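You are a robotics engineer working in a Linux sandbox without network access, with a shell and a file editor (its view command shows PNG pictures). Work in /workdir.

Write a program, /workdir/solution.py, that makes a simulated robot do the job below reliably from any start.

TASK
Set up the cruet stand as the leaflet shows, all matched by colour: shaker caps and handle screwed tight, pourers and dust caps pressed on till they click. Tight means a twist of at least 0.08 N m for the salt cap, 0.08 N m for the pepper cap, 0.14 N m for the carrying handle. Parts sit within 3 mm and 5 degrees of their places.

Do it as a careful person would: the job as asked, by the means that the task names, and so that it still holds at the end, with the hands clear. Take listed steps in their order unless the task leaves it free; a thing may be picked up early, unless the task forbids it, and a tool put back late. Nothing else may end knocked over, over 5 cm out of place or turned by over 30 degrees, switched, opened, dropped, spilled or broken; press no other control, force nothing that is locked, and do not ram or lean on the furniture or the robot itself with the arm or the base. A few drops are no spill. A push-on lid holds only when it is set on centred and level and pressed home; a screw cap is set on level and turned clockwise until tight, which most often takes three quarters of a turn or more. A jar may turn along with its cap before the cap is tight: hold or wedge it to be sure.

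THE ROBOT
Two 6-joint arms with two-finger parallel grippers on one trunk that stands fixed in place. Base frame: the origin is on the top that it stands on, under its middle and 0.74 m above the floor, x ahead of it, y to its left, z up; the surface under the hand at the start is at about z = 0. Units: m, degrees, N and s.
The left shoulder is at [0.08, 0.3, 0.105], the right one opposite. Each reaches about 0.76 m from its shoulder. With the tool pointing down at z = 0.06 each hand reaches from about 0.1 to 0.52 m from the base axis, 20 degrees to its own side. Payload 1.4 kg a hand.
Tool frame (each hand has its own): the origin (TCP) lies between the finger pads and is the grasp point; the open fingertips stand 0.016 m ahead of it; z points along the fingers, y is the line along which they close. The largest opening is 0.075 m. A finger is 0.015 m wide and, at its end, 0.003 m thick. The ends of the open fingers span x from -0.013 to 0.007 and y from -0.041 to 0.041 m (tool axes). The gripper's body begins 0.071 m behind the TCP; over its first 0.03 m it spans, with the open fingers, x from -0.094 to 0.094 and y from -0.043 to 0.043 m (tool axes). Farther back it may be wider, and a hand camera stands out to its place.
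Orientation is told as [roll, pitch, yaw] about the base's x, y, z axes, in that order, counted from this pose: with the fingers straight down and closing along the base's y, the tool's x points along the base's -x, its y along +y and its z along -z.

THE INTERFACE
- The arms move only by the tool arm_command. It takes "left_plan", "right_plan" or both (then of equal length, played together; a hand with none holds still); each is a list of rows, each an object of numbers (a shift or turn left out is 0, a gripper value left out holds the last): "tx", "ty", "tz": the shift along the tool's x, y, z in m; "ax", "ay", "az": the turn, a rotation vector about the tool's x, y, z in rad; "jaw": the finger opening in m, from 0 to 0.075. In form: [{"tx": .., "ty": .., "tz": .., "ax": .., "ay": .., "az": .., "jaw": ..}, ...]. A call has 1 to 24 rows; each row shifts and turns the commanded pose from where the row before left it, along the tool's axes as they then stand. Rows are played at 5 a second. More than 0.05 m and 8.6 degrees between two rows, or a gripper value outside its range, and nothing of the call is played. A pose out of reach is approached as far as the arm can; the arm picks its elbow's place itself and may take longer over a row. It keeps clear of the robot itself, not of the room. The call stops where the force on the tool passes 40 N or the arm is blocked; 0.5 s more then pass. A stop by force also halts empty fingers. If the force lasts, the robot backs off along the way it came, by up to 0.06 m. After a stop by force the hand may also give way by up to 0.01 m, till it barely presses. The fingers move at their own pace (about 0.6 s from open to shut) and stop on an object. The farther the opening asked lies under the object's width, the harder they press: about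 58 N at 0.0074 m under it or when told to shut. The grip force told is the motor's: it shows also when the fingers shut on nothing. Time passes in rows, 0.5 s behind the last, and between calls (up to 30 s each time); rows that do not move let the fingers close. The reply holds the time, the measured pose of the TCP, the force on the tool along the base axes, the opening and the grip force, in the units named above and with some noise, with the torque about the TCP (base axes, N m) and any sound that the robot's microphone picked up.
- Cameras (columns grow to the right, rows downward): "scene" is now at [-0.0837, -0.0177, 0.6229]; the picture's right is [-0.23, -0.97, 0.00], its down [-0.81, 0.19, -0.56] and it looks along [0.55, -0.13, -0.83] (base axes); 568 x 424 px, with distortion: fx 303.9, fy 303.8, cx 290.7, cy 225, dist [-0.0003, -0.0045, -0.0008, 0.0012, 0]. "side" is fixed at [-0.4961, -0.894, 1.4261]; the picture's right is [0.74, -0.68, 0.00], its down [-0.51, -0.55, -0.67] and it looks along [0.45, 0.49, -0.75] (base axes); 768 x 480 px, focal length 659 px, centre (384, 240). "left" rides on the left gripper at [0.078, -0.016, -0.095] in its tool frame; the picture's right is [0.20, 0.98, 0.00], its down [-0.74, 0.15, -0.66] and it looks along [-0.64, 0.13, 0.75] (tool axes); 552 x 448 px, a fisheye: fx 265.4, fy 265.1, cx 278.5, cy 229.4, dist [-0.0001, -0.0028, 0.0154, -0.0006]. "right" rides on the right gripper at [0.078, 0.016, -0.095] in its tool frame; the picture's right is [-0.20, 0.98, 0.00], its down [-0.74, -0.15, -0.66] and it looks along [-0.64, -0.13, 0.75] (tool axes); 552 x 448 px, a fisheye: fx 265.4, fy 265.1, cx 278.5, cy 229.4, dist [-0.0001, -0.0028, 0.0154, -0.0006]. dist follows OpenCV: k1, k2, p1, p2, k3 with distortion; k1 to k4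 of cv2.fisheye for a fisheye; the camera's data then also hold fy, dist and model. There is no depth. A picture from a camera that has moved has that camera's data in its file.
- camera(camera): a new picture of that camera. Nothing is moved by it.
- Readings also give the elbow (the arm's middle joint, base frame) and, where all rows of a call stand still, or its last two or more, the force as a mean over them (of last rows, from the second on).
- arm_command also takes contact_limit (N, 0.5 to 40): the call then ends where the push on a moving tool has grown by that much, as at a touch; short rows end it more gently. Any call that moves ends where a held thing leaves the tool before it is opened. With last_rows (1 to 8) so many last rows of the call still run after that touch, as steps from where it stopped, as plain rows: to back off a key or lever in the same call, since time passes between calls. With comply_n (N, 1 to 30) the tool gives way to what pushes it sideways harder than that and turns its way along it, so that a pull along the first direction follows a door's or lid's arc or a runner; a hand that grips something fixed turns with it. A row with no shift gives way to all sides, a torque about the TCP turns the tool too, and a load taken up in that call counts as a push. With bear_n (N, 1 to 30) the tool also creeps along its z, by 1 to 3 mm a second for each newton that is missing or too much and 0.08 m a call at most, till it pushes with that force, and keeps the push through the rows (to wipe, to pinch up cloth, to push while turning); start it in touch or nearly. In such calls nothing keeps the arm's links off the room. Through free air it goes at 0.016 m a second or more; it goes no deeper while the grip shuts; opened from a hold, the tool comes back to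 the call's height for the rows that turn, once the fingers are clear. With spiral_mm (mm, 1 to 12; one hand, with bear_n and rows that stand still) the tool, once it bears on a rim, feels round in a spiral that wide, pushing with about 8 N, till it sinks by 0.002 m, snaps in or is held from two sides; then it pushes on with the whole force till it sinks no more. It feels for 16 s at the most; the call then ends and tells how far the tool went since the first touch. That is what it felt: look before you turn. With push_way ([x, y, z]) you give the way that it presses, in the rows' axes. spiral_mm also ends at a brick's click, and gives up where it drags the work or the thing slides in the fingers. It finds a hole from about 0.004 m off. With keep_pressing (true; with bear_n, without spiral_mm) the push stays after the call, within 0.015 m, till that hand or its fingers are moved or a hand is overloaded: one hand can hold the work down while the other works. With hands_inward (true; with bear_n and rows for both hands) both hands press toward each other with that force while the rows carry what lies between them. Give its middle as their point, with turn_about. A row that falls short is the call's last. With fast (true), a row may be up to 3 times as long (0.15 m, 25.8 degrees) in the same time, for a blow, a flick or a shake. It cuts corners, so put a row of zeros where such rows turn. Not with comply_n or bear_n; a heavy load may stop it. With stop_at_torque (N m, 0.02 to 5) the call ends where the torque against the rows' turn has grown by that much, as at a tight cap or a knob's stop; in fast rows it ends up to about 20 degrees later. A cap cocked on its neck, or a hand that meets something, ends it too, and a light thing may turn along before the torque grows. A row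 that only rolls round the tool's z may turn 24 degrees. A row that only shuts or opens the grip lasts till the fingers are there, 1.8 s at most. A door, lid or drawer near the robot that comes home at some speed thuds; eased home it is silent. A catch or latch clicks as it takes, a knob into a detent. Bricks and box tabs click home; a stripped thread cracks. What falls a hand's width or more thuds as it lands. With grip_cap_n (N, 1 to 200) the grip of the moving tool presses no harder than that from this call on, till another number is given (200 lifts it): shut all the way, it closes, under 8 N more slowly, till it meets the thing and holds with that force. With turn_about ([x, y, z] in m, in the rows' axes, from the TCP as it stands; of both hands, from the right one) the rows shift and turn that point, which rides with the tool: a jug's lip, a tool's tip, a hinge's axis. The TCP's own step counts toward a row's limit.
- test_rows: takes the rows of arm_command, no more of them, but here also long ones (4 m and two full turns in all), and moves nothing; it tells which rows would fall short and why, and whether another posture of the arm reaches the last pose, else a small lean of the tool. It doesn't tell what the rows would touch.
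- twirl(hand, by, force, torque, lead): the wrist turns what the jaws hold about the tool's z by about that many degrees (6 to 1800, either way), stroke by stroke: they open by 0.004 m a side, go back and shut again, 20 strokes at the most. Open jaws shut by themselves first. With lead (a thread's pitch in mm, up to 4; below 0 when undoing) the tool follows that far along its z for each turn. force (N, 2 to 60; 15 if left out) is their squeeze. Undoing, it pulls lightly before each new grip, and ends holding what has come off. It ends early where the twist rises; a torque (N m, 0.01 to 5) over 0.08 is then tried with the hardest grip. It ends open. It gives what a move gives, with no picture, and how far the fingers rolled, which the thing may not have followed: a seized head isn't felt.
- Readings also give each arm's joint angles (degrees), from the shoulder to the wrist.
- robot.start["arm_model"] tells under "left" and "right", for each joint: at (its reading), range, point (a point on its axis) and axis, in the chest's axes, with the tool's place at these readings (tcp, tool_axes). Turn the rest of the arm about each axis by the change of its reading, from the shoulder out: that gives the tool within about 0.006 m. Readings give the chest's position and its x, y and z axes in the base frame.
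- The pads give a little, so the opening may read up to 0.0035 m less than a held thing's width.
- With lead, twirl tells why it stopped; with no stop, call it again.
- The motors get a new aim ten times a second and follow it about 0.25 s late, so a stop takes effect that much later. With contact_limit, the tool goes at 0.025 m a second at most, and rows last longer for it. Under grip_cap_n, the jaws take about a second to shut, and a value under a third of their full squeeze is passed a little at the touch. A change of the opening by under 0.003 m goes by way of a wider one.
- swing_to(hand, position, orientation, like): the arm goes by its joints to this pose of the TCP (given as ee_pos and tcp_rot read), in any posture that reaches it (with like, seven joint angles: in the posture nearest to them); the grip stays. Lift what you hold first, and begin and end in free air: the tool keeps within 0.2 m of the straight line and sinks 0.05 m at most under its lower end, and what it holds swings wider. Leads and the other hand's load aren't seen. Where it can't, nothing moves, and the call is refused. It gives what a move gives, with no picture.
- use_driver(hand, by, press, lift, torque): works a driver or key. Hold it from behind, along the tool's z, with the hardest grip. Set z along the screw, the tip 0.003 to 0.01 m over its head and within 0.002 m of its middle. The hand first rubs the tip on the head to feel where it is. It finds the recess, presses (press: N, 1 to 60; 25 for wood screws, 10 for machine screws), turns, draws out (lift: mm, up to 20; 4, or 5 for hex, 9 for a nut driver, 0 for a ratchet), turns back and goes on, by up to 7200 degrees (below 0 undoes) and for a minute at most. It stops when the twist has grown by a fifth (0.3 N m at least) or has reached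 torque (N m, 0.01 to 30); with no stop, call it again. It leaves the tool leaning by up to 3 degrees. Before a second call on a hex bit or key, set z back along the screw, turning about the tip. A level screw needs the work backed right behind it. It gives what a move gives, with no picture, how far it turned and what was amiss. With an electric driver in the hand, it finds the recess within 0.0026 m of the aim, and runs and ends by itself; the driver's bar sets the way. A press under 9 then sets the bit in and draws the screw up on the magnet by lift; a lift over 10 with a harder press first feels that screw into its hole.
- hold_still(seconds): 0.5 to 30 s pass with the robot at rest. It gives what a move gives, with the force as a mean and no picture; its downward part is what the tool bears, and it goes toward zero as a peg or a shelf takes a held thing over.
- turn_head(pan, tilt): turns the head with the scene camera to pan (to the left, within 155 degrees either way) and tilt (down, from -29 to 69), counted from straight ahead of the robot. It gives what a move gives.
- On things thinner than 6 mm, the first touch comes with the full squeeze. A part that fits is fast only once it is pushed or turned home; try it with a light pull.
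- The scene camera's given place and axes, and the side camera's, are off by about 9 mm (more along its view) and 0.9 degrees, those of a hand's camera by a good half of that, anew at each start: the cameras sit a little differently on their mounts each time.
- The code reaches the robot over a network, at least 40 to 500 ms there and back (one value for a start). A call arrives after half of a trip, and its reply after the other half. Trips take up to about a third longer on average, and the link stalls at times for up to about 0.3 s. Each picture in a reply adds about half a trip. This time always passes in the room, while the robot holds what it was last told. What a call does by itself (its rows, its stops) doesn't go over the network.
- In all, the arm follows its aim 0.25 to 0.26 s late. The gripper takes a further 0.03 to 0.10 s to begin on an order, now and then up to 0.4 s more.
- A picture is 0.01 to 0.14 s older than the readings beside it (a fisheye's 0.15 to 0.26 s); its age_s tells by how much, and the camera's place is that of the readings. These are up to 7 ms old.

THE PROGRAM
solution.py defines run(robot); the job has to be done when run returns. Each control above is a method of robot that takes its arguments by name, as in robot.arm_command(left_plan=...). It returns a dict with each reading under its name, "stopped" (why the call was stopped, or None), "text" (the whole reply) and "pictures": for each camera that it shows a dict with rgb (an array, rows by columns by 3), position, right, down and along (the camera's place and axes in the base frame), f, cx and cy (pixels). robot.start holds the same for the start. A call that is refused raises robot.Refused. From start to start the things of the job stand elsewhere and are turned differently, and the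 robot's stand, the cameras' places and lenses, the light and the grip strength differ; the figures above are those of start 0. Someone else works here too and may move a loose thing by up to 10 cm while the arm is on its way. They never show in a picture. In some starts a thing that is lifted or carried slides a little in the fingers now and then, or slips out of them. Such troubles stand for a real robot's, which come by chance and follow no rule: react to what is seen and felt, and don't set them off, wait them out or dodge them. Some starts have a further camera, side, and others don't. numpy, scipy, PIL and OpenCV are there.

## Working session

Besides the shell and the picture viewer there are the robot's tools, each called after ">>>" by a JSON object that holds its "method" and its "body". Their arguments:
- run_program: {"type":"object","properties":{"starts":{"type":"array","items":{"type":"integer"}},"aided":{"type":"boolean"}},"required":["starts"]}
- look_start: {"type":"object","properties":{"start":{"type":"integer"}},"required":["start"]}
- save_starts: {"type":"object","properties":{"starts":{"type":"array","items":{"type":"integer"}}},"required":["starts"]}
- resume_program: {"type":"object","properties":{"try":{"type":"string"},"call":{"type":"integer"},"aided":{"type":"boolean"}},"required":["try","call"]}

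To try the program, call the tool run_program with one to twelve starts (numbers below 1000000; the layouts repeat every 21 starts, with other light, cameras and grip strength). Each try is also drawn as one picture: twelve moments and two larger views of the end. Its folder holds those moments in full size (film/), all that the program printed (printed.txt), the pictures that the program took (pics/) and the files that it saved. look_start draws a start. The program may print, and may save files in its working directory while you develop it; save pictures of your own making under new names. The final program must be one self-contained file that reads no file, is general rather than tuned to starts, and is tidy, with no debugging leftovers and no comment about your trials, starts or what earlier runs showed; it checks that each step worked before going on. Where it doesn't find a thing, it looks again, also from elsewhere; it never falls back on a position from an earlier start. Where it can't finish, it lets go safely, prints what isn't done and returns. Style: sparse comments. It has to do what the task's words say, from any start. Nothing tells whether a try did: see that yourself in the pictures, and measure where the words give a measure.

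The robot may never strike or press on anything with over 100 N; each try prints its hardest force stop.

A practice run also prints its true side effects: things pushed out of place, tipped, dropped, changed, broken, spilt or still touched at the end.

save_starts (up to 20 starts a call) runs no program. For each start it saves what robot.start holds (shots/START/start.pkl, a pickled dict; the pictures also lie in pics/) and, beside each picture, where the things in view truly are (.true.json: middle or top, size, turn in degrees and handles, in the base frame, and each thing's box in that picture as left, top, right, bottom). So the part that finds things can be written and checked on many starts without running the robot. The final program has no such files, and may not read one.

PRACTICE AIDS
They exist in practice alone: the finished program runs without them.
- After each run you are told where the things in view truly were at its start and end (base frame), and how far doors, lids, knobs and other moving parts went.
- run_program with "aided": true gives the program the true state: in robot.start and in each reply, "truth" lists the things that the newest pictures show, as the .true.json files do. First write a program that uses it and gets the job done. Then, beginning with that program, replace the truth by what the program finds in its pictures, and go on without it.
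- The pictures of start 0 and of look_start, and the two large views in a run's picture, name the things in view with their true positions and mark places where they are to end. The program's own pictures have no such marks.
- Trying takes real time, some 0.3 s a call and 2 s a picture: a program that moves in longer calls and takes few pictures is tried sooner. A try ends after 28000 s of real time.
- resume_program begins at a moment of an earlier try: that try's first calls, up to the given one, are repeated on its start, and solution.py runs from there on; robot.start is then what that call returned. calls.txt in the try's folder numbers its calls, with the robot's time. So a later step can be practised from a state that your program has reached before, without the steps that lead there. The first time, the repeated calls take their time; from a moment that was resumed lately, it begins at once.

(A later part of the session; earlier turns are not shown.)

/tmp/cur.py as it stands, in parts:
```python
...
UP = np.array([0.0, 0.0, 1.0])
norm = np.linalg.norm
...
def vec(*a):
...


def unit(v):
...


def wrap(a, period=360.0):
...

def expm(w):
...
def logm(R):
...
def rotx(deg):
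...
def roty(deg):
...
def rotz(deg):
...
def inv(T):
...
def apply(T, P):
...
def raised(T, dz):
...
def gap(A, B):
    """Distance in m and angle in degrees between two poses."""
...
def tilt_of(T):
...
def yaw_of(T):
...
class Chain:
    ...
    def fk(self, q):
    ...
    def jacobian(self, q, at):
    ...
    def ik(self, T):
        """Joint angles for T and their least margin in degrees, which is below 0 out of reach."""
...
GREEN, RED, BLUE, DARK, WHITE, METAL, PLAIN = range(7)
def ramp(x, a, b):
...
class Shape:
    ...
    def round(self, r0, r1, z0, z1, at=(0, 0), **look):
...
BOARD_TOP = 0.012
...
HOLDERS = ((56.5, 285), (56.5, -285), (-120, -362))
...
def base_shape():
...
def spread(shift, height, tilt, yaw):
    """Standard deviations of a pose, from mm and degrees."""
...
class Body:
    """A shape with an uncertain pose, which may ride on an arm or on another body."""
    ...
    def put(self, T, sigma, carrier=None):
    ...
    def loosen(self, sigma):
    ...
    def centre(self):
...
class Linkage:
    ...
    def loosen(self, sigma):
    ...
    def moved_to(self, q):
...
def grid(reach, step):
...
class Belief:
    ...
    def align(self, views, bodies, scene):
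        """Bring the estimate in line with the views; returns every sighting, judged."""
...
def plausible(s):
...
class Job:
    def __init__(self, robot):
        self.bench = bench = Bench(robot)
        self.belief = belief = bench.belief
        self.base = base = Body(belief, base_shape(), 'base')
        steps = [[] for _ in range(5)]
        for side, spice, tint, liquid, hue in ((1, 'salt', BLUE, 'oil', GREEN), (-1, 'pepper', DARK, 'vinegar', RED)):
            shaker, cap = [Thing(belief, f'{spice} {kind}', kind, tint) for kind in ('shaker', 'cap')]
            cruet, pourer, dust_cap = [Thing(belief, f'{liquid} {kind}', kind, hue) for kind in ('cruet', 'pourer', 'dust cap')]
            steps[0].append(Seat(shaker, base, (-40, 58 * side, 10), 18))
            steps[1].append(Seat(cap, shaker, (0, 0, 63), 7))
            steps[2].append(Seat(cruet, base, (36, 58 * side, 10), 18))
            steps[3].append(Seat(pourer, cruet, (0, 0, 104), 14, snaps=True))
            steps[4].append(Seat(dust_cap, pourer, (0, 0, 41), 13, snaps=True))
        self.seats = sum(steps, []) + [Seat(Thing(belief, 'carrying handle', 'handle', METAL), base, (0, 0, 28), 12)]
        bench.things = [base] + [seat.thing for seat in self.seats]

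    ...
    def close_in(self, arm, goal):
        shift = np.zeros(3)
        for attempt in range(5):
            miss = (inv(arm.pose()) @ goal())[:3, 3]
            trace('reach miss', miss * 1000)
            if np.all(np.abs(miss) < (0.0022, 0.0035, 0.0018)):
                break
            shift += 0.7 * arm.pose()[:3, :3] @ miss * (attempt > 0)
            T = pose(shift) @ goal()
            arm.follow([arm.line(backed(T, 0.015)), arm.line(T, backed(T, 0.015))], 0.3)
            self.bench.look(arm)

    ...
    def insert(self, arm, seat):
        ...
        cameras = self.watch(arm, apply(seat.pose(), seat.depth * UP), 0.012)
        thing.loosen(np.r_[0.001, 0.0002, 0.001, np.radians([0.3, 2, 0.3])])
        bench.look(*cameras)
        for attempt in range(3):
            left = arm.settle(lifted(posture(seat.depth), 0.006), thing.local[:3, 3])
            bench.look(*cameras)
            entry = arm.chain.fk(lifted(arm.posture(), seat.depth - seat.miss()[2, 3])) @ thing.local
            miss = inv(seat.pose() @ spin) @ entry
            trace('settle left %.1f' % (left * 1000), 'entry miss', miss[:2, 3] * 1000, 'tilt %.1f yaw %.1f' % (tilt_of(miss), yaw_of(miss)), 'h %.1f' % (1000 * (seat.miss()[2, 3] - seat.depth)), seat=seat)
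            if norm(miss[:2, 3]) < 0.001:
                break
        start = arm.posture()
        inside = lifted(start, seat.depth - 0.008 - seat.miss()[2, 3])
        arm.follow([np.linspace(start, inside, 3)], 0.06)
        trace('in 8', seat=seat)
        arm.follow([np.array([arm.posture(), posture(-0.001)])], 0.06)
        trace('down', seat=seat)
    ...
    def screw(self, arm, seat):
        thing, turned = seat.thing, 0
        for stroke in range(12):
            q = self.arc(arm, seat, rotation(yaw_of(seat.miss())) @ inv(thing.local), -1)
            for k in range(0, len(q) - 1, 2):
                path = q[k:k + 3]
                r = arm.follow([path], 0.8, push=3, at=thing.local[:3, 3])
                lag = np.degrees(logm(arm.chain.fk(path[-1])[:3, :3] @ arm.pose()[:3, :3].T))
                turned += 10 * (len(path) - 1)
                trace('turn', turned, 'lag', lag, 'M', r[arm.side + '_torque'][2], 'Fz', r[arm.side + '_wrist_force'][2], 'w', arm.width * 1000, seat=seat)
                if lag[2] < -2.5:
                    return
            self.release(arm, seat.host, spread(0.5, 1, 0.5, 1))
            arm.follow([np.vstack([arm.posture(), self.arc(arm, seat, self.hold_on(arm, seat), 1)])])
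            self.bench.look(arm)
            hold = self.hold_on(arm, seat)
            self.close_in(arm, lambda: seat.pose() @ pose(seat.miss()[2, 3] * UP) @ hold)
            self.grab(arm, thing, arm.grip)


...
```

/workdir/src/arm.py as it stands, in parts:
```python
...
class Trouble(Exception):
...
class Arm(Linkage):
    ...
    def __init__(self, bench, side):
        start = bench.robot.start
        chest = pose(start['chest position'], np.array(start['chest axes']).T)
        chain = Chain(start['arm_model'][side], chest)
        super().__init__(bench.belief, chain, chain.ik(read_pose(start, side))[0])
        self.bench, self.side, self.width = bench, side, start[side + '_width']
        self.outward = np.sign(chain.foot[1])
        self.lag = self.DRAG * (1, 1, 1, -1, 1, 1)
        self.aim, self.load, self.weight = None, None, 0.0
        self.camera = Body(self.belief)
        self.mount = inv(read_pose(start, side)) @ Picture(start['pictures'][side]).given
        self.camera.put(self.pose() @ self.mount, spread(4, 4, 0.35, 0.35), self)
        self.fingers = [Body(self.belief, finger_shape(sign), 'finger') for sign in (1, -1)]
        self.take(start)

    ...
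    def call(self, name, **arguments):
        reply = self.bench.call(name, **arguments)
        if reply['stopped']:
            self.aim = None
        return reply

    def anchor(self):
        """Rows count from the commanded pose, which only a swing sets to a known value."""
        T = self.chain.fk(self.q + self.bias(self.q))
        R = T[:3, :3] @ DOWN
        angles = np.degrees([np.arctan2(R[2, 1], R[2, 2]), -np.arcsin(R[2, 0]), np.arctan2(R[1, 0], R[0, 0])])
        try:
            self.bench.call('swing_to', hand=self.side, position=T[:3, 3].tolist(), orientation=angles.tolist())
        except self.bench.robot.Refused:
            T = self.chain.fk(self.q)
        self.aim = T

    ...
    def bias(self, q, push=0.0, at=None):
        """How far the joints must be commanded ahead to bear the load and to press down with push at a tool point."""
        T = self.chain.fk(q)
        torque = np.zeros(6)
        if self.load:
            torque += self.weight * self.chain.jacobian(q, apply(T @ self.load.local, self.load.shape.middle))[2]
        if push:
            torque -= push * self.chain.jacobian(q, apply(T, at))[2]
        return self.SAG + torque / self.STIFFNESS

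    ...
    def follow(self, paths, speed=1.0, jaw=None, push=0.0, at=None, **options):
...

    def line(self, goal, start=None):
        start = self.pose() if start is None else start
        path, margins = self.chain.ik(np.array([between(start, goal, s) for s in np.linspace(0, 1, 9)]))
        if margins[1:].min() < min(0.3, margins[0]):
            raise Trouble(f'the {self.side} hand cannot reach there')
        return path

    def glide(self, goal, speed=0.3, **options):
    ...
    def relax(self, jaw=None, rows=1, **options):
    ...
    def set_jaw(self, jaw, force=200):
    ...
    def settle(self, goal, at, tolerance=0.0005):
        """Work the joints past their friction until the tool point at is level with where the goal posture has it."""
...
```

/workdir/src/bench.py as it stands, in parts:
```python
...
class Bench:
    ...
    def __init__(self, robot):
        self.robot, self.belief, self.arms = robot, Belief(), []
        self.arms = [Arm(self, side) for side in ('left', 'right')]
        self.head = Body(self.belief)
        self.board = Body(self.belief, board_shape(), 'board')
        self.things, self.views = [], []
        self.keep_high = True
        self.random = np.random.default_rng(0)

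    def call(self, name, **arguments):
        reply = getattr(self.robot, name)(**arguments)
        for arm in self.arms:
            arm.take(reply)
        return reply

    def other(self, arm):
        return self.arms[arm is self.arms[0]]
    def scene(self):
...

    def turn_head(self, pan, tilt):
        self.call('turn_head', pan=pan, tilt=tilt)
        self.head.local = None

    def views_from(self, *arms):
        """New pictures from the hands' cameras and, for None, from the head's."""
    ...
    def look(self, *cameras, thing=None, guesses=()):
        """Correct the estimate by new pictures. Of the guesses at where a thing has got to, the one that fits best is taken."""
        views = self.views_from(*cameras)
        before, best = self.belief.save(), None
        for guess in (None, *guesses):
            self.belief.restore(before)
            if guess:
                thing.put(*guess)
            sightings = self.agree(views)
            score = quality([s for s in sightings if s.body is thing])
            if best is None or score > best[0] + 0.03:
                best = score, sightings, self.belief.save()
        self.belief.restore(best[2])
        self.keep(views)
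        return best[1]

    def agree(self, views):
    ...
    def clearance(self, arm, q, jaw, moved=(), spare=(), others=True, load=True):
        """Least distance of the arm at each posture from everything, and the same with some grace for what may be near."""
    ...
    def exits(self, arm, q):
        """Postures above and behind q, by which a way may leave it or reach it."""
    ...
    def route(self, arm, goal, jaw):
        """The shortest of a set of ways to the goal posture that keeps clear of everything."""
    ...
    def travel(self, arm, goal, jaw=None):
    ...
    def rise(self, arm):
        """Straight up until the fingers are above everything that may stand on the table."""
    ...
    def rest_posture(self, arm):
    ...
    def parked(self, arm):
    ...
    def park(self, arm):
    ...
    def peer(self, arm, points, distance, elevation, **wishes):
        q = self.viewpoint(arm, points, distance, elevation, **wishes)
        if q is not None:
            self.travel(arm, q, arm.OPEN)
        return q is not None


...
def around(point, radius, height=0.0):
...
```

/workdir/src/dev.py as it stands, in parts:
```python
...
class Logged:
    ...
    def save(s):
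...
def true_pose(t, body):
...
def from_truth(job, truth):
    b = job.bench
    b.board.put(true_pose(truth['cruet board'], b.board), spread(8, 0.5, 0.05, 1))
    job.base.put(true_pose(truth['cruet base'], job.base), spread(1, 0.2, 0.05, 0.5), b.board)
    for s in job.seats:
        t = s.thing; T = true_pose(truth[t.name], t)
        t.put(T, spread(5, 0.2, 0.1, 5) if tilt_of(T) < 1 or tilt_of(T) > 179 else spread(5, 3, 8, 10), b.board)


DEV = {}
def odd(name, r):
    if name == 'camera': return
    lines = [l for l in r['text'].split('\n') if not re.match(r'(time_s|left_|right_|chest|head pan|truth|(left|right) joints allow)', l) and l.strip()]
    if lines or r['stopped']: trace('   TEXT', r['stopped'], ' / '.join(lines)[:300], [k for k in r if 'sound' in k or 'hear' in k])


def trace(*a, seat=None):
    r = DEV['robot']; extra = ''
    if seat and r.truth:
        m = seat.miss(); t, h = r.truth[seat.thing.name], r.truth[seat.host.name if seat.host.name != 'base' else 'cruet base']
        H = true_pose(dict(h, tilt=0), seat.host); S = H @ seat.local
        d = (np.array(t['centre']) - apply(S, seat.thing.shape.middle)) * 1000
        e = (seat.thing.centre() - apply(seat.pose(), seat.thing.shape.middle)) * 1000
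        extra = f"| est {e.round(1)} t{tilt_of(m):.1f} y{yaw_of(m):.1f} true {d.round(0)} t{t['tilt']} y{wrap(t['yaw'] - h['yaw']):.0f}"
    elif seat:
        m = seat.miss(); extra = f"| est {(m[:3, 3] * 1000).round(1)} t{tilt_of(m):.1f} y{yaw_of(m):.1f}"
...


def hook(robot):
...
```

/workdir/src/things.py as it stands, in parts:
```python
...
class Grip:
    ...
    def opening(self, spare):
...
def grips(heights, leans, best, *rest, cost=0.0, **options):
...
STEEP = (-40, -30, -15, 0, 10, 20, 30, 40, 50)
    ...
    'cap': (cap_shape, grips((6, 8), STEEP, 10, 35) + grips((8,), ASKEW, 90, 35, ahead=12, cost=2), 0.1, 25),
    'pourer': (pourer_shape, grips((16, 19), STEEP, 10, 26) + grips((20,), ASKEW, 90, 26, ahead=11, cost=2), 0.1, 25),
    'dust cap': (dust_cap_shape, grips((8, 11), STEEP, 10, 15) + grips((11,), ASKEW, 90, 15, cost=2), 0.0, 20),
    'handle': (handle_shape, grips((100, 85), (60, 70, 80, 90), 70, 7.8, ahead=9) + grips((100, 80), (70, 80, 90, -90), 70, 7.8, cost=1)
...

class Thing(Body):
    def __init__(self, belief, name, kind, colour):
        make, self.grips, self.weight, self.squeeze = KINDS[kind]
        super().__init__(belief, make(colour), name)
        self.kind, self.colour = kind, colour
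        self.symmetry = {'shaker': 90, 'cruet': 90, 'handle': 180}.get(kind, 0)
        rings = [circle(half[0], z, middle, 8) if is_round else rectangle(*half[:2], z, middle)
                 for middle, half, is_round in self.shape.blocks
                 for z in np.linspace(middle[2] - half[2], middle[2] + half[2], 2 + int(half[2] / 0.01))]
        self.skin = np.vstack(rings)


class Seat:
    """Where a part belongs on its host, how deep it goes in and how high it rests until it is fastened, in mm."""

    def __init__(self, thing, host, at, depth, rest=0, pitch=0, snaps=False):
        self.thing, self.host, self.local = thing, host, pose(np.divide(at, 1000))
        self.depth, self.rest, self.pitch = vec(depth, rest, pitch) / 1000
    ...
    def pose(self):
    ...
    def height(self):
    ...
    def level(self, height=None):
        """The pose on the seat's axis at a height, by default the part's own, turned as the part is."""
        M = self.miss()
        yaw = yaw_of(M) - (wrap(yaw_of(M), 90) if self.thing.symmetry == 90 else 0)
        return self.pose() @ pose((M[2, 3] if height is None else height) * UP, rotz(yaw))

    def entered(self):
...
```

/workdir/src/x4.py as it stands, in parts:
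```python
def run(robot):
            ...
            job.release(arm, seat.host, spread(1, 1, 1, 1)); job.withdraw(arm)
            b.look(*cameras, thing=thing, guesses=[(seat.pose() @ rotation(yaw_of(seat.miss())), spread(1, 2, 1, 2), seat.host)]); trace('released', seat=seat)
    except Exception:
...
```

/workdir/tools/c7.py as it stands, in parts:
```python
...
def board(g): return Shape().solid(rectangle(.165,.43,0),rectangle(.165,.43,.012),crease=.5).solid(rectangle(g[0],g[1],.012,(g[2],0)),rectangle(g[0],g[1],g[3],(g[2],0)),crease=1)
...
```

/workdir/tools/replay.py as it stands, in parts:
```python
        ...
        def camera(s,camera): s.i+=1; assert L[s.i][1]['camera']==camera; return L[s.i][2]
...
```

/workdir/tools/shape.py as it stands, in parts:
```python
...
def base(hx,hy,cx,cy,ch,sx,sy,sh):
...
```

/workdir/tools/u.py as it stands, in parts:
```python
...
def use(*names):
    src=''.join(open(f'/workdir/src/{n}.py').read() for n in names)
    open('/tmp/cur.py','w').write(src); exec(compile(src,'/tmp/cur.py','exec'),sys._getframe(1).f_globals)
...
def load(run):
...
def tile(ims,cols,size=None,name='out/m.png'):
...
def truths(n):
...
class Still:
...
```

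```bash
cd /workdir/src && python3 - <<'E'
import re
def sub(f,a,b,n=1):
    s=open(f).read(); assert a in s,(f,a); open(f,'w').write(s.replace(a,b,n))
# things
sub('things.py',"""    'pourer': (pourer_shape, grips((16, 19), STEEP, 10, 26)""","""    'pourer': (pourer_shape, grips((19, 21), STEEP, 10, 26)""")
sub('things.py',"""

class Thing(Body):""","""
SEATED_GRIPS = {'cap': grips((6,), (0, 10, 20, 30), 10, 35), 'pourer': grips((31,), STEEP, 10, 10.7, span=26),
                'handle': grips((105, 95), (70, 80), 75, 7.8, ahead=5, span=14)}
RING_GRIPS = grips((176,), (20, 30, 40, 50, 60), 30, 6, 180, -4, 20)


class Thing(Body):""")
sub('things.py',"""        M = self.miss()
        return -0.003""","""        if self.thing.local is None or self.host.local is None:
            return False
        M = self.miss()
        return -0.003""")
sub('things.py',"""        self.kind, self.colour = kind, colour
""","""        self.kind, self.colour, self.tried = kind, colour, []
""")
# arm
sub('arm.py',"""            self.aim = None
        return reply
""","""            self.aim = None
        if self.load and self.width < 0.002:
            raise Trouble(f'the {self.load.name} slipped out of the fingers')
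        return reply
""")
sub('arm.py',"except self.bench.robot.Refused:","except Trouble:")
sub('arm.py',"self.aim, self.load, self.weight = None, None, 0.0","self.aim = self.load = self.grip = None")
sub('arm.py',"torque += self.weight *","torque += self.load.weight *")
sub('arm.py',"""    def line(self, goal, start=None):""","""    def solve(self, T):
        q, margin = self.chain.ik(T)
        if margin < 0:
            raise Trouble(f'the {self.side} hand cannot reach there')
        return q

    def lifted(self, q, dz):
        \"\"\"The posture in which the shoulder alone has raised the load by dz.\"\"\"
        foot = apply(self.chain.fk(q), self.load.local[:3, 3])
        return q + np.eye(6)[1] * dz / self.chain.jacobian(q, foot)[2, 1]

    def line(self, goal, start=None):""")
# bench
sub('bench.py',"""        reply = getattr(self.robot, name)(**arguments)
""","""        try:
            reply = getattr(self.robot, name)(**arguments)
        except self.robot.Refused as refusal:
            raise Trouble(f'{name} was refused: {refusal}') from None
        self.clicks += any(word in str(reply.get('heard')) for word in ('snap', 'click'))
""")
sub('bench.py',"        self.keep_high = True\n","        self.keep_high, self.clicks = True, 0\n")
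sub('bench.py',"""        if q is not None:
            self.travel(arm, q, arm.OPEN)
        return q is not None
""","""        paths = None if q is None else self.route(arm, q, arm.OPEN)
        return bool(paths) and not arm.follow(paths, 1.0, arm.OPEN)['stopped']
""")
sub('bench.py',"""                best = score, sightings, self.belief.save()
""","""                best = score, sightings, self.belief.save()
            trace('      guess', thing and thing.name, '%.2f' % score, level=2)
            if best[0] > 0.7:
                break
""")
sub('dev.py',"(left|right) joints allow)","(left|right) joints allow|stops so far|heard)")
sub('dev.py',"if lines or r['stopped']: trace('   TEXT', r['stopped'], ' / '.join(lines)[:300], [k for k in r if 'sound' in k or 'hear' in k])","if lines or r['stopped'] or r.get('heard'): trace('   TEXT', (r['stopped'] or ' / '.join(lines))[:110], r.get('heard') or '')")
sub('dev.py',"""def trace(*a, seat=None):
    r = DEV['robot']; extra = ''""","""def trace(*a, seat=None, level=0):
    if 'robot' not in DEV: return
    r = DEV['robot']; extra = ''
    if seat and seat.thing.local is None: seat = None""")
E
cat > plan.py <<'E'


# ---- Choosing a grasp

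STANDOFF = 0.04


def backed(T, distance):
    return T @ pose(-distance * UP)


def rotation(deg):
    return pose(R=rotz(deg))


def rate(bench, arm, thing, T, holds, jaw, lift):
    """The cost of holding the thing at pose T by each of the holds; inf where that can't be done."""
    tools = T @ holds
    q, margins = arm.chain.ik(np.stack([tools, backed(tools, STANDOFF), raised(tools, lift)]))
    cost = np.full(len(tools), np.inf)
    ok = np.flatnonzero((margins[0] > 3) & (margins.min(0) > 2))
    if len(ok):
        there = bench.clearance(arm, q[:2, ok].reshape(-1, 6), jaw, {thing: T}, [thing], False, False)
        above = bench.clearance(arm, q[2, ok], jaw, {thing: raised(T, lift)}, [thing], False, False)
        hard, soft = [np.minimum(a.reshape(2, -1).min(0), b) for a, b in zip(there, above)]
        strain = 1.5 * ramp(margins.min(0)[ok], 10, 2) + 0.3 * np.abs(q[0, ok, 4]) + 0.15 * np.abs(q[0, ok, 5])
        cost[ok] = np.where(hard > 0.0008, strain + 4 * ramp(soft, 0.016, 0.002) ** 2, np.inf)
    return cost


def best_hold(bench, arm, grip, thing, T, spare, lift):
    """The least cost of holding the thing at pose T by the grip, and that hold in the thing's frame."""
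    azimuths = grip.azimuths()
    if grip.period == 180:
        azimuths = np.add.outer(azimuths, (0, -20, 20, -35, 35)).ravel()
    elif not grip.period:
        azimuths = azimuths + np.degrees(np.arctan2(T[2, 1], T[2, 0]))
    cost = rate(bench, arm, thing, T, grip.tools(azimuths), grip.opening(spare), lift)
    cost += np.abs(wrap(azimuths, grip.period)) / 30 if grip.period else 0
    return cost.min() + 3 * ramp(norm(T[:2, 3] - arm.chain.foot[:2]), 0.5, 0.8), grip.tools(azimuths[cost.argmin()])


def best_spin(bench, arm, T, lift):
    """How the held thing is best turned about its axis to be set down at T."""
    thing = arm.load
    flat = thing.symmetry == 90 or thing.symmetry == 180 and tilt_of(T) > 45
    spins = rotation(np.arange(0, 360, thing.symmetry if flat else 7.5))
    cost = rate(bench, arm, thing, T, spins @ inv(thing.local), arm.grip.opening(0.012), lift)
    if cost.min() == np.inf:
        raise Trouble(f'the {thing.name} cannot be set down as it is held')
    return spins[cost.argmin()]


def ways_to_hold(bench, thing, grips):
    ways = [(grip.cost + 1.5 * thing.tried.count((arm, grip)), arm, grip) for arm in bench.arms for grip in grips]
    return sorted(ways, key=lambda way: way[0])


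def plan_grasp(bench, thing, grips, goal=None, lift=0.0):
    """The cheapest arm, grip and hold by which to take the thing and, if there is a goal, to set it down there."""
    best = (np.inf,)
    for cost, arm, grip in ways_to_hold(bench, thing, grips):
        if cost < best[0]:
            pick, hold = best_hold(bench, arm, grip, thing, thing.pose(), 0.024, 0.03)
            cost += pick
            if cost < best[0] and goal is not None:
                cost += best_hold(bench, arm, grip, thing, goal, 0.012, lift)[0]
            if cost < best[0]:
                best = cost, arm, grip, hold
    return best[1:]


def free_places(bench, thing):
    """Poses in which the thing can rest on the board, well clear of everything else."""
    others = [b for b in bench.scene() if b is not thing]
    for R in thing.attitudes(30):
        found = []
        for x, y in grid(0.39, 0.03):
            T = bench.resting(thing.shape, bench.board.pose()[:3, :3] @ R, apply(bench.board.pose(), vec(x, y, 0)))
            P = apply(T, thing.skin)
            if bench.on_board(P, 0.015).all():
                P[:, 2] = np.maximum(P[:, 2], BOARD_TOP + 0.06) if len(others) < 0 else P[:, 2]
                found.append((min(b.shape.distance(apply(inv(b.pose()), P)).min() for b in others), T))
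        yield found


def plan_stroke(bench, seat, grips):
    """The arm, grip and tool pose (from the seat, at no height) that begin the longest clockwise stroke, and its angle."""
    best = (0,)
    for cost, arm, grip in ways_to_hold(bench, seat.thing, grips):
        holds = grip.tools(yaw_of(seat.miss()) * bool(grip.period) - np.arange(0, 360, 10))
        costs = np.tile(rate(bench, arm, seat.thing, seat.level(), inv(rotation(yaw_of(seat.miss()))) @ holds, grip.opening(0.018), 0.0), 2)
        for start in (0, 1, 17, 18, 19, 35) if grip.period else range(36):
            run = costs[start:start + (5 if grip.period else 20)]
            count = np.argmin(np.r_[run < 4.5, False])
            worth = count > 1 and 10 + count - 2 * cost - 2 * run[:count].mean() - abs(wrap(start, 18)) * bool(grip.period)
            if worth > best[0]:
                best = worth, arm, grip, holds[start], 10 * (count - 1)
    if len(best) == 1:
        raise Trouble(f'there is no room to turn the {seat.thing.name}')
    return best[1:]
E
python3 - <<'E'
s=open('/workdir/src/plan.py').read()
a=s.index('def free_places'); b=s.index('def plan_stroke')
s=s[:a]+'''def free_places(bench, thing):
    """Poses in which the thing can rest on the board: for each way of lying, the freest place before each arm."""
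    spots = np.c_[grid(0.39, 0.03), np.zeros(27 ** 2)]
    spots = apply(bench.board.pose(), spots[(np.abs(spots[:, 0] + 0.02) < 0.11) & (np.abs(spots[:, 1]) > 0.1)])
    for R in thing.attitudes(30):
        poses = np.array([bench.resting(thing.shape, R, spot) for spot in spots])
        P = apply(poses, thing.skin).reshape(-1, 3)
        room = [b.shape.distance(apply(inv(b.pose()), P)) for b in bench.things if b is not thing and b.local is not None]
        room += [norm((P - apply(bench.board.pose(), vec(x, y, 0) / 1000))[:, :2], axis=1) - 0.016 for x, y in HOLDERS]
        room = np.where(bench.on_board(P, 0.015), np.min(room, 0), -1).reshape(len(spots), -1).min(1)
        for arm in bench.arms:
            worth = np.minimum(room, 0.07) - 0.15 * np.abs(norm(spots[:, :2] - arm.chain.foot[:2], axis=1) - 0.3)
            worth[np.sign(spots[:, 1] - bench.board.pose()[1, 3]) != arm.outward] = -1
            if room[worth.argmax()] > 0.02:
                yield poses[worth.argmax()]


def plan_regrasp(bench, thing, goal, lift):
    """The first of the cheapest series of moves, by way of free places, that gets the thing to the goal."""
    ways, places = ways_to_hold(bench, thing, thing.grips), list(free_places(bench, thing))
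    own = np.array([way[0] for way in ways]) + 4

    def costs(T, spare=0.024, height=0.03):
        return np.array([best_hold(bench, arm, grip, thing, T, spare, height)[0] for _, arm, grip in ways])

    there, last = np.array([costs(T) for T in places]).reshape(-1, len(ways)), costs(goal, 0.012, lift)
    onward = last
    for _ in range(3):
        total = there + (there + own + onward).min(1, keepdims=True)
        onward = np.minimum(last, total.min(0, initial=np.inf))
    total = total + own + costs(thing.pose())
    if total.min(initial=np.inf) == np.inf:
        raise Trouble(f'the {thing.name} cannot be grasped where it lies')
    place, way = np.unravel_index(total.argmin(), total.shape)
    _, arm, grip = ways[way]
    return arm, grip, best_hold(bench, arm, grip, thing, thing.pose(), 0.024, 0.03)[1], places[place]


'''+s[b:]
open('/workdir/src/plan.py','w').write(s)
def sub(f,a,b,n=1):
    f='/workdir/src/'+f
    s=open(f).read(); assert a in s,(f,a); open(f,'w').write(s.replace(a,b,n))
sub('things.py',"""        self.skin = np.vstack(rings)
""","""        self.skin = np.vstack(rings)

    def attitudes(self, step):
        \"\"\"The turns in which it can rest: upright first, then on its side and on its head.\"\"\"
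        side = rotx(92) if self.kind == 'handle' else roty(90)
        upright = [rotz(yaw) for yaw in range(0, self.symmetry or 1, step)]
        return upright + [rotz(yaw) @ side for yaw in range(0, 360, step)] + [roty(180)] * ('cap' in self.kind)
""")
sub('bench.py',"""    def turn_head(self""","""    def on_board(self, P, margin=0.0):
        return np.all(np.abs(apply(inv(self.board.pose()), P)[..., :2]) < vec(0.165, 0.43) - margin, -1)

    def resting(self, shape, R, point):
        \"\"\"The pose of a shape that is turned by R and let down on the board or the table, its middle over the point.\"\"\"
        T = pose(point - R @ shape.middle, R)
        P = apply(T, shape.corners)
        return raised(T, np.max(self.board.pose()[2, 3] + BOARD_TOP * self.on_board(P) - P[:, 2]))

    def turn_head(self""")
E
cat > job.py <<'E'


# ---- The job

IN_HAND = np.r_[0.001, 0.0002, 0.001, np.radians([0.3, 2, 0.3])]
HOVER = 0.010


class Job:
    def __init__(self, robot):
        self.bench = bench = Bench(robot)
        self.belief = belief = bench.belief
        self.base = base = Body(belief, base_shape(), 'base')
        steps = [[] for _ in range(5)]
        for side, spice, tint, liquid, hue in ((1, 'salt', BLUE, 'oil', GREEN), (-1, 'pepper', DARK, 'vinegar', RED)):
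            shaker, cap = [Thing(belief, f'{spice} {kind}', kind, tint) for kind in ('shaker', 'cap')]
            cruet, pourer, dust_cap = [Thing(belief, f'{liquid} {kind}', kind, hue) for kind in ('cruet', 'pourer', 'dust cap')]
            steps[0].append(Seat(shaker, base, (-40, 58 * side, 10), 18))
            steps[1].append(Seat(cap, shaker, (0, 0, 57.3), 12.7, rest=8, pitch=3))
            steps[2].append(Seat(cruet, base, (36, 58 * side, 10), 18))
            steps[3].append(Seat(pourer, cruet, (0, 0, 104), 14, snaps=True))
            steps[4].append(Seat(dust_cap, pourer, (0, 0, 41), 13, snaps=True))
        handle = Thing(belief, 'carrying handle', 'handle', METAL)
        self.seats = sum(steps, []) + [Seat(handle, base, (0, 0, 28), 12, rest=4.5, pitch=1)]
        bench.things = [base] + [seat.thing for seat in self.seats]
        self.finder = Finder(bench, base, self.seats)
        self.origin, self.clicks = None, 0

    def prepare(self):
        bench = self.bench
        for arm, view in zip(bench.arms, bench.views_from(*bench.arms)):
            view.shapes = []
            self.belief.align([view], arm.fingers, [])
        self.clear_hands()

    def clear_hands(self):
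        for arm in self.bench.arms:
            if not self.bench.parked(arm):
                self.bench.rise(arm)
        for arm in self.bench.arms:
            self.bench.park(arm)

    def complete(self, seat):
        self.clicks = self.bench.clicks
        for attempt in range(7):
            try:
                if attempt:
                    self.recover()
                trace('==', seat.thing.name)
                if not seat.entered():
                    self.insert(self.fetch(seat), seat)
                (self.screw if seat.pitch else self.press)(seat)
                seat.done = True
                trace('DONE', seat=seat)
                return
            except Trouble as trouble:
                print(f'{seat.thing.name}: {trouble}')
                trace('TROUBLE', str(trouble))

    def recover(self):
        self.empty_hands()
        self.clear_hands()
        self.finder.update()

    def empty_hands(self):
        for arm in self.bench.arms:
            if arm.load and arm.width > 0.002:
                try:
                    self.put_down(arm, self.origin)
                except Trouble as trouble:
                    print(trouble)
            if arm.load:
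                arm.load.local = arm.load = None
            if arm.grip:
                self.release(arm)

    def sees(self, thing, *cameras, guesses=()):
        sightings = self.bench.look(*cameras, thing=thing, guesses=guesses)
        trace('      sees', thing.name, [(round(s.support, 2), round(s.filled, 2), round(s.share, 2)) for s in sightings if s.body is thing], level=2)
        return any(plausible(s) for s in sightings if s.body is thing)

    def expect(self, thing, *cameras, guesses=()):
        if not self.sees(thing, *cameras, guesses=guesses):
            raise Trouble(f'the {thing.name} is not seen where it should be')

    # Grasping

    def reach_for(self, arm, thing, grip, goal, tolerance):
        """Bring the open fingers round the thing; goal() is the tool's pose by the latest estimate."""
        bench, jaw, shift = self.bench, grip.opening(0.018 if thing.carrier is not bench.board else 0.024), np.zeros(3)
        bench.travel(arm, arm.solve(backed(goal(), STANDOFF)), jaw)
        arm.grip = grip
        self.expect(thing, arm)
        for attempt in range(6):
            T = pose(shift) @ goal()
            arm.follow([arm.line(backed(T, 0.015)), arm.line(T, backed(T, 0.015))], 0.3)
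            self.expect(thing, arm)
            miss = (inv(arm.pose()) @ goal())[:3, 3]
            trace('reach miss', miss * 1000)
            if np.all(np.abs(miss) < vec(*tolerance) / 1000 * (1 + attempt / 8)):
                return
            shift += 0.6 * arm.pose()[:3, :3] @ miss
        raise Trouble(f'the fingers do not come to rest round the {thing.name}')

    def close_on(self, arm, thing, squeeze):
        arm.set_jaw(0, squeeze)
        trace('width', arm.width * 1000, arm.grip.width * 1000)
        if not -0.0045 < arm.width - arm.grip.width < 0.003:
            raise Trouble(f'the {thing.name} is not well between the fingers')

    def attach(self, arm, thing):
        """Take it that the closing fingers have centred the thing and squared it up."""
        grip, L = arm.grip, inv(arm.pose()) @ thing.pose()
        contact = apply(L, (grip.height + 0.005) * UP) * (1, 0, 1)
        axis = unit(L[:3, 2] * (1, 0, 1))
        R = expm(np.cross(L[:3, 2], axis)) @ L[:3, :3]
        if grip.period:
            R = R @ rotz(wrap(np.degrees(np.arctan2(-R[1, 0], R[1, 1])), grip.period))
        thing.put(arm.pose() @ pose(contact - (grip.height + 0.005) * axis, R), np.r_[0.0015, 0.0006, 0.0015, np.radians([1, 2, 1])], arm)
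        arm.load = thing

    def pick(self, arm, thing, grip, hold):
        bench = self.bench
        trace('pick', arm.side, grip.lean, grip.height * 1000)
        thing.tried.append((arm, grip))
        bench.park(bench.other(arm))
        above = [q for q in bench.exits(arm, arm.solve(thing.pose() @ hold)) if arm.chain.fk(q)[2, 3] > thing.centre()[2] + 0.11]
        above = [q for q in above if bench.clearance(arm, q[None], arm.OPEN)[0][0] > 0.02]
        if above:
            bench.travel(arm, above[0], arm.OPEN)
            self.expect(thing, arm, None)
        self.reach_for(arm, thing, grip, lambda: thing.pose() @ hold, (2.2, 3.5, 1.8) if thing.weight < 0.5 else (3, 4, 3))
        self.close_on(arm, thing, thing.squeeze)
        self.origin = thing.pose()
        self.attach(arm, thing)
        arm.glide(raised(arm.pose(), 0.03))
        self.check_hold(arm)

    def check_hold(self, arm, *others):
        thing = arm.load
        thing.loosen(IN_HAND)
        down = unit(-arm.pose()[2, :3] * (1, 0, 1))
        guesses = [(arm.pose() @ pose(slide * down) @ thing.local, 4 * IN_HAND, arm) for slide in (0.005, 0.015, 0.025)]
        before = thing.local
        self.expect(thing, arm, *others, guesses=guesses)
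        trace('   hold changed', 1000 * (apply(thing.local, thing.shape.middle) - apply(before, thing.shape.middle)), gap(before, thing.local)[1], level=1)

    def detach(self, arm, T, sigma, host):
        arm.load.put(T, sigma, host)
        arm.load = None

    def release(self, arm):
        arm.relax()
        arm.set_jaw(max(arm.grip.opening(0.014), arm.width))
        arm.grip = None
        arm.glide(backed(arm.pose(), STANDOFF), 0.5)

    def put_down(self, arm, T):
        bench, thing = self.bench, arm.load
        T = T @ best_spin(bench, arm, T, 0.03)
        bench.travel(arm, arm.solve(raised(T, 0.03) @ inv(thing.local)))
        self.check_hold(arm)
        arm.glide(raised(T, -0.002) @ inv(thing.local), 0.12, push=1, at=apply(thing.local, thing.shape.middle))
        self.detach(arm, bench.resting(thing.shape, T[:3, :3], thing.centre()), spread(3, 0.5, 1, 5), bench.board)
        self.release(arm)
        self.expect(thing, arm, None)

    def fetch(self, seat):
        bench, thing, lift = self.bench, seat.thing, seat.depth + 0.02
        for _ in range(5):
            if thing.local is None or seat.host.local is None:
                raise Trouble(f'the {thing.name} or its seat has not been found')
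            plan = plan_grasp(bench, thing, thing.grips, seat.pose(), lift)
            arm, grip, hold, *place = plan or plan_regrasp(bench, thing, seat.pose(), lift)
            self.pick(arm, thing, grip, hold)
            if not place:
                return arm
            self.put_down(arm, place[0])
        raise Trouble(f'the {thing.name} cannot be turned upright')

    # Fitting

    def watch(self, arm, points, unlike=()):
        """The cameras besides the arm's own that show the points; the other hand is brought to look from the side."""
        other, through = self.bench.other(arm), [b for b in self.bench.things if b.local is not None and b.shape.distance(apply(inv(b.pose()), points)).min() < 0.003]
        return [other] if self.bench.peer(other, points, 0.15, 22, through=through, unlike=[arm.camera.pose()[:3, 3], *unlike]) else [None]

    def jostled(self, body):
        while body is not self.bench.board:
            body.loosen(spread(1, 0.05, 0.02, 0.7) if body is self.base else spread(0.3, 0.1, 0.1, 1.5))
            body = body.carrier

    def insert(self, arm, seat):
        bench, thing, eyes = self.bench, seat.thing, []
        spin = best_spin(bench, arm, seat.pose(), seat.depth + 0.02)

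        def posture(height, shift=(0, 0)):
            return arm.solve(seat.pose() @ pose((*shift, height)) @ spin @ inv(thing.local))

        bench.travel(arm, posture(seat.depth + 0.03))
        self.check_hold(arm)
        self.expect(seat.host, arm, None)
        for attempt in range(9):
            if attempt % 3 == 0:
                arm.follow([np.array([arm.posture(), posture(seat.depth + 0.02)])], 0.2)
                mouth = apply(seat.pose(), (seat.depth + 0.01) * UP)
                cameras = self.watch(arm, around(mouth, 0.8 * thing.shape.blocks[0][1][0], 0.013), eyes)
                eyes = [bench.other(arm).camera.pose()[:3, 3]]
                self.check_hold(arm, *cameras)
            shift = bench.random.normal(0, 0.0006, 2) * (attempt > 1)
            for again in range(5):
                arm.settle(arm.lifted(posture(seat.depth, shift), HOVER), thing.local[:3, 3])
                self.check_hold(arm, *cameras)
                entry = arm.chain.fk(arm.lifted(arm.posture(), seat.depth - seat.height())) @ thing.local
                miss = inv(seat.pose() @ pose((*shift, 0))) @ entry
                trace('entry miss', miss[:2, 3] * 1000, 'tilt %.1f yaw %.1f' % (tilt_of(miss), yaw_of(miss @ inv(spin))), 'h %.1f' % (1000 * (seat.height() - seat.depth)), seat=seat)
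                if norm(miss[:2, 3]) < 0.0009 + 0.0002 * again:
                    break
            arm.follow([np.array([arm.posture(), arm.lifted(arm.posture(), seat.depth - 0.008 - seat.height())])], 0.06)
            trace('in 8', seat=seat)
            arm.follow([np.array([arm.posture(), posture(seat.rest - 0.001)])], 0.06, push=1.5, at=thing.local[:3, 3])
            self.jostled(seat.host)
            self.check_hold(arm, *cameras)
            trace('down', seat=seat)
            if seat.entered():
                return self.leave(arm, seat, cameras)
            arm.glide(raised(arm.pose(), seat.depth + 0.02 - min(seat.height(), seat.depth)), 0.15)
        raise Trouble(f'the {thing.name} does not go in')

    def leave(self, arm, seat, cameras):
        thing, held = seat.thing, seat.thing.pose()
        if seat.snaps:
            self.push(arm, seat, (5, 9))
        self.detach(arm, seat.level(seat.rest), spread(0.5, 1, 0.4, 2), seat.host)
        if seat.pitch:
            self.turn(arm, seat, 60, 30)
        self.release(arm)
        self.jostled(seat.host)
        self.expect(thing, arm, *cameras, guesses=[(held, spread(1.5, 3, 2, 3), seat.host)])
        trace('released', seat=seat)
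        if not seat.entered():
            raise Trouble(f'the {thing.name} has not stayed on its seat')

    def push(self, arm, seat, forces):
        for force in forces:
            if seat.snaps and self.bench.clicks > self.clicks:
                break
            reply = arm.glide(raised(arm.pose(), -0.002), push=force, at=apply(inv(arm.pose()), seat.pose()[:3, 3]))
            trace('push', force, vec(*reply[arm.side + '_wrist_force']), seat=seat)
            if reply['stopped']:
                break

    def press(self, seat):
        bench, thing = self.bench, seat.thing
        for most in (12, 18, 24, None):
            if seat.height() < 0.0025 and tilt_of(seat.miss()) < 4 and (bench.clicks > self.clicks or not seat.snaps):
                return
            plan = most and plan_grasp(bench, thing, SEATED_GRIPS.get(thing.kind, thing.grips))
            if not plan:
                raise Trouble(f'the {thing.name} does not go home')
            arm, grip, hold = plan
            thing.tried.append((arm, grip))
            bench.park(bench.other(arm))
            self.reach_for(arm, thing, grip, lambda: thing.pose() @ hold, (2.5, 3.5, 2))
            self.close_on(arm, thing, 45)
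            self.push(arm, seat, np.linspace(3, most if seat.snaps else most / 3, 4))
            self.release(arm)
            self.jostled(thing)
            self.expect(thing, arm, guesses=[(seat.level(0), spread(0.5, 1, 0.4, 2), seat.host)])

    def turn(self, arm, seat, angle, step):
        """Turn the gripped part clockwise in steps. True once the wrist is held back in two steps running."""
        bench, thing, frame = self.bench, seat.thing, seat.level()
        angles = np.arange(0, angle + 1, 5.0)
        path, margins = arm.chain.ik(frame @ pose(np.outer(-seat.pitch * angles / 360, UP), rotz(-angles)) @ inv(frame) @ arm.pose())
        room = bench.clearance(arm, path, arm.grip.opening(0.014), spare=[thing])[0]
        last = np.argmin(np.r_[(margins > 1.5) & (room > min(room[0], 0.004) - 0.003), False]) - 1
        at, held, turned = 0, 0, 0
        while at < last and held < 2:
            goal = min(at + (1 if held else step // 5), last)
            reply = arm.follow([path[at:goal + 1]], 0.8, push=3, at=apply(inv(arm.pose()), frame[:3, 3]))
            lag = -np.degrees(logm(arm.chain.fk(path[goal])[:3, :3] @ arm.pose()[:3, :3].T))[2]
            at, held, turned = goal, (held + 1) * (lag > 1.6), angles[goal]
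            trace('turn', turned, 'lag', lag, 'M', reply[arm.side + '_torque'][2], 'w', arm.width * 1000, seat=seat)
            if reply['stopped']:
                break
        sunk = min(seat.pitch * turned / 360, seat.height())
        thing.put(seat.level(seat.height() - sunk) @ rotation(-turned), spread(0.3, 1, 0.3, 4), seat.host)
        self.jostled(seat.host)
        return held > 1

    def stroke(self, seat, grips, squeeze, step):
        arm, grip, hold, angle = plan_stroke(self.bench, seat, grips)
        trace('stroke', arm.side, grip.lean, grip.height * 1000, angle)
        if self.bench.other(arm) not in self.watchers:
            self.bench.park(self.bench.other(arm))
        self.reach_for(arm, seat.thing, grip, lambda: seat.pose() @ pose(seat.height() * UP) @ hold, (3.5, 5, 3))
        self.close_on(arm, seat.thing, squeeze)
        tight = self.turn(arm, seat, angle, step)
        self.release(arm)
        return arm, tight

    def screw(self, seat):
        thing, self.watchers = seat.thing, []
        if thing.kind == 'handle':
            return self.screw_handle(seat)
        for count in range(12):
            arm, tight = self.stroke(seat, SEATED_GRIPS['cap'], 24 + 4 * max(count - 6, 0), 30)
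            thing.loosen(spread(0, 2 * tight, 0, 0))
            self.expect(thing, arm)
            trace('stroke done', tight, seat=seat)
            if tight and seat.height() < 0.0025:
                return
        raise Trouble(f'the {thing.name} does not get tight')

    def screw_handle(self, seat):
        """Spin the handle by its rod for as long as the ring follows, then tighten it by the ring."""
        thing, stalled = seat.thing, False
        for count in range(40):
            before = yaw_of(seat.miss())
            arm, tight = self.stroke(seat, RING_GRIPS, 16, 5) if stalled else self.stroke(seat, SEATED_GRIPS['handle'], 35, 60)
            if not self.watchers:
                self.watchers = self.watch(arm, around(apply(thing.pose(), 0.176 * UP), 0.012, 0.02))
            stroke = (before - yaw_of(seat.miss())) % 360
            guesses = [(seat.level() @ rotation(back), spread(0.3, 1, 0.3, 8), seat.host) for back in np.arange(stroke, 8, -20)]
            self.expect(thing, arm, *self.watchers, guesses=guesses)
            followed = wrap(before - yaw_of(seat.miss()) - stroke / 2, 180) + stroke / 2
            trace('stroke done', tight, 'by', stroke, 'followed', followed, seat=seat)
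            if stalled and tight and seat.height() < 0.0025:
                return
            if stalled or followed < stroke / 2:
                stalled, self.watchers = not stalled or tight, []
        raise Trouble(f'the {thing.name} does not get tight')
E
cat > x5.py <<'E'


class Finder:
    def __init__(s, bench, base, seats): s.bench, s.base, s.seats, s.first = bench, base, seats, True

    def update(s):
        b = s.bench; robot = b.robot
        if s.first:
            s.first = False
            b.turn_head(0, 60); robot.camera(camera='scene')
            b.board.put(true_pose(robot.truth['cruet board'], b.board), spread(8, 0.5, 0.05, 1))
            s.base.put(true_pose(robot.truth['cruet base'], s.base), spread(1, 0.2, 0.05, 0.5), b.board)
            s.truthful([])
            b.look(None)
            for arm in b.arms:
                for offset, distance in (((0, 0.12, 0.03), 0.34), ((-0.06, 0.25, 0.03), 0.28)):
                    b.peer(arm, around(apply(s.base.pose(), vec(*offset) * (1, arm.outward, 1)), 0.06), distance, 50)
                    b.look(arm)
                if arm.outward < 0:
                    b.turn_head(-55, 50)
                    for p in ((0.23, -0.38, 0.08), (0.12, -0.5, 0.03), (0.28, -0.52, 0.05)):
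                        b.peer(arm, around(vec(*p), 0.06), 0.3, 50); b.look(arm, None)
                    b.turn_head(0, 60)
                b.park(arm)
            s.truthful([x.thing for x in s.seats if x.thing.local is None]); b.keep_high = False
        else:
            S = b.look(None)
            s.truthful([x.thing for x in s.seats if not x.entered()], True)

    def truthful(s, things, check=False):
        b = s.bench; truth = b.robot.truth
        off = s.base.pose()[:3, 3] - true_pose(truth['cruet base'], s.base)[:3, 3]
        if norm(off) > 0.02: print('BASE MOVED', off); s.base.put(true_pose(truth['cruet base'], s.base), spread(8, .2, .05, 3), b.board); off = 0 * off
        for t in things or [x.thing for x in s.seats if x.thing.name in truth]:
            T = pose(off) @ true_pose(truth[t.name], t)
            if check and t.local is not None and norm(t.centre() - apply(T, t.shape.middle)) < 0.006: continue
            if check: print('REFOUND', t.name, truth[t.name]['centre'], truth[t.name]['tilt'], None if t.local is None else t.centre())
            t.put(T, spread(4, 0.2, 0.1, 5) if tilt_of(T) < 1 or tilt_of(T) > 179 else spread(4, 3, 8, 10), b.board)


def run(robot):
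    robot = hook(robot)
    try:
        job = Job(robot)
        job.prepare(); job.finder.update()
        for seat in job.seats:
            job.complete(seat)
            if not seat.done: break
        job.empty_hands(); job.clear_hands()
        print('done', sum(s.done for s in job.seats), 't', robot.t)
    except Exception:
        traceback.print_exc()
    robot.save()
E
cd .. && cat > tools/p1.py <<'E'
from u import *
use('geo','vision','parts','belief','arm','bench','things','plan','job','dev','x5')
for n in map(int,sys.argv[1:]):
    job=Job(Still(n)); b=job.bench; b.keep_high=False; from_truth(job,truths(n)); out=[]; t0=time.time()
    for a in b.arms: a.moved_to(b.rest_posture(a))
    for s in job.seats:
        t=s.thing
        for k in range(5):
            p=plan_grasp(b,t,t.grips,s.pose(),s.depth+.02)
            if p: break
            t1=time.time(); arm,grip,hold,place=plan_regrasp(b,t,s.pose(),s.depth+.02)
            out.append(f"({arm.side[0]}{grip.lean}>{place[:2,3]} t{tilt_of(place):.0f} {time.time()-t1:.0f}s)"); t.put(place,np.zeros(6),b.board)
        out.append(f"{p[0].side[0]}{p[1].lean}/{p[1].height*1000:.0f}" if p else 'NONE')
        s.thing.put(s.pose(),np.zeros(6),s.host)
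        if s.pitch:
            a,g,h,ang=plan_stroke(b,s,SEATED_GRIPS[t.kind]); out.append(f"[{a.side[0]}{g.lean}/{g.height*1000:.0f}:{ang}]")
        if t.kind=='pourer':
            p=plan_grasp(b,t,SEATED_GRIPS['pourer']); out.append(f"[{p[0].side[0]}{p[1].lean}]" if p else '[NONE]')
    r=[]
    for yaw in range(0,180,15):
        t.put(s.pose()@rotation(yaw),np.zeros(6),s.host)
        try: a,g,h,ang=plan_stroke(b,s,RING_GRIPS); r.append(f"{a.side[0]}{g.lean}:{ang}")
        except Trouble: r.append('NONE')
    print(n,' '.join(out),'%.1fs'%(time.time()-t0)); print('    ring',' '.join(r))
E
cd tools && python3 p1.py 0 2 13 17 3 6 11
```

```text
0 l10/34 r20/34 l10/8 [l20/6:150] r10/8 [r10/6:190] l20/55 r20/55 l30/19 [l30] r30/19 [r30] l40/11 r30/11 r80/100 [r80/105:90] 2.1s
    ring NONE NONE NONE NONE NONE NONE NONE NONE NONE NONE NONE NONE
2 l10/34 r20/34 l10/8 [l10/6:180] r10/6 [r10/6:190] l20/55 r10/55 l30/19 [r30] r20/19 [r20] l30/11 r30/11 (r-90>[ 0.18 -0.1 ] t92 7s) r80/100 [r80/105:90] 9.1s
    ring NONE NONE NONE NONE NONE NONE NONE NONE NONE NONE NONE NONE
13 l10/34 r30/34 (r-135>[ 0.39 -0.38] t90 3s) r75/8 [l10/6:180] r10/8 [r10/6:160] l20/55 r20/55 l30/19 [l30] r30/19 [r30] l30/11 r30/11 r80/100 [l80/105:90] 5.5s
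    ring NONE NONE NONE NONE NONE NONE NONE NONE NONE NONE NONE NONE
17 l0/34 l20/34 l10/8 [l10/6:190] l10/6 [l10/6:160] l10/55 l40/55 l20/19 [l20] r50/19 [l30] l30/11 l30/11 l80/100 [l80/105:100] 2.3s
    ring NONE NONE NONE NONE NONE NONE NONE NONE NONE NONE NONE NONE
3 l20/34 r30/34 r10/8 [r20/6:160] r10/6 [r10/6:190] l30/55 r10/55 l40/19 [r30] r20/19 [r30] l40/11 r30/11 r70/85 [r80/105:100] 2.3s
    ring NONE NONE NONE NONE NONE NONE NONE NONE NONE NONE NONE NONE
6 r10/34 r30/34 r10/8 [r20/6:150] r10/8 [r10/6:190] l30/55 r10/55 l40/19 [r30] r20/19 [r30] l40/11 r30/11 r90/85 [r80/105:100] 2.5s
    ring NONE NONE NONE NONE NONE NONE NONE NONE NONE NONE NONE NONE
11 l10/34 r10/34 l10/8 [l10/6:180] r10/8 [r10/6:160] l20/55 r20/55 l30/19 [l30] r30/19 [r30] l30/11 r30/11 r90/85 [l80/105:90] 2.2s
    ring NONE NONE NONE NONE NONE NONE NONE NONE NONE NONE NONE NONE
```

```bash
cd /workdir/src && sed -i 's/30, 6, 180, -4, 20)/30, 6, 180, -4, 52)/' things.py && cd ../tools && python3 p1.py 0 2 13 17 3 | grep ring; cat ../src/dev.py | sed -n '60,110p' >/dev/null
```

```text
    ring l50:40 l60:40 r40:40 r40:40 r30:40 r40:40 r50:40 r50:40 l60:40 l50:40 l40:40 l40:40
    ring l50:40 l50:40 r40:40 r30:40 r30:40 r30:40 r40:40 r40:40 l50:40 l40:40 l40:40 l40:40
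    ring l40:40 l50:40 r50:40 r40:40 r40:40 r40:40 r50:40 r50:40 l60:40 l40:40 l40:40 l40:40
    ring l30:40 l40:40 l50:40 r60:40 r50:40 r50:40 r60:40 r60:40 l60:40 l50:40 l40:40 l30:40
    ring l60:40 r50:40 r40:40 r30:40 r30:40 r40:40 r50:40 l60:30 l60:40 l50:40 l50:40 l50:40
```

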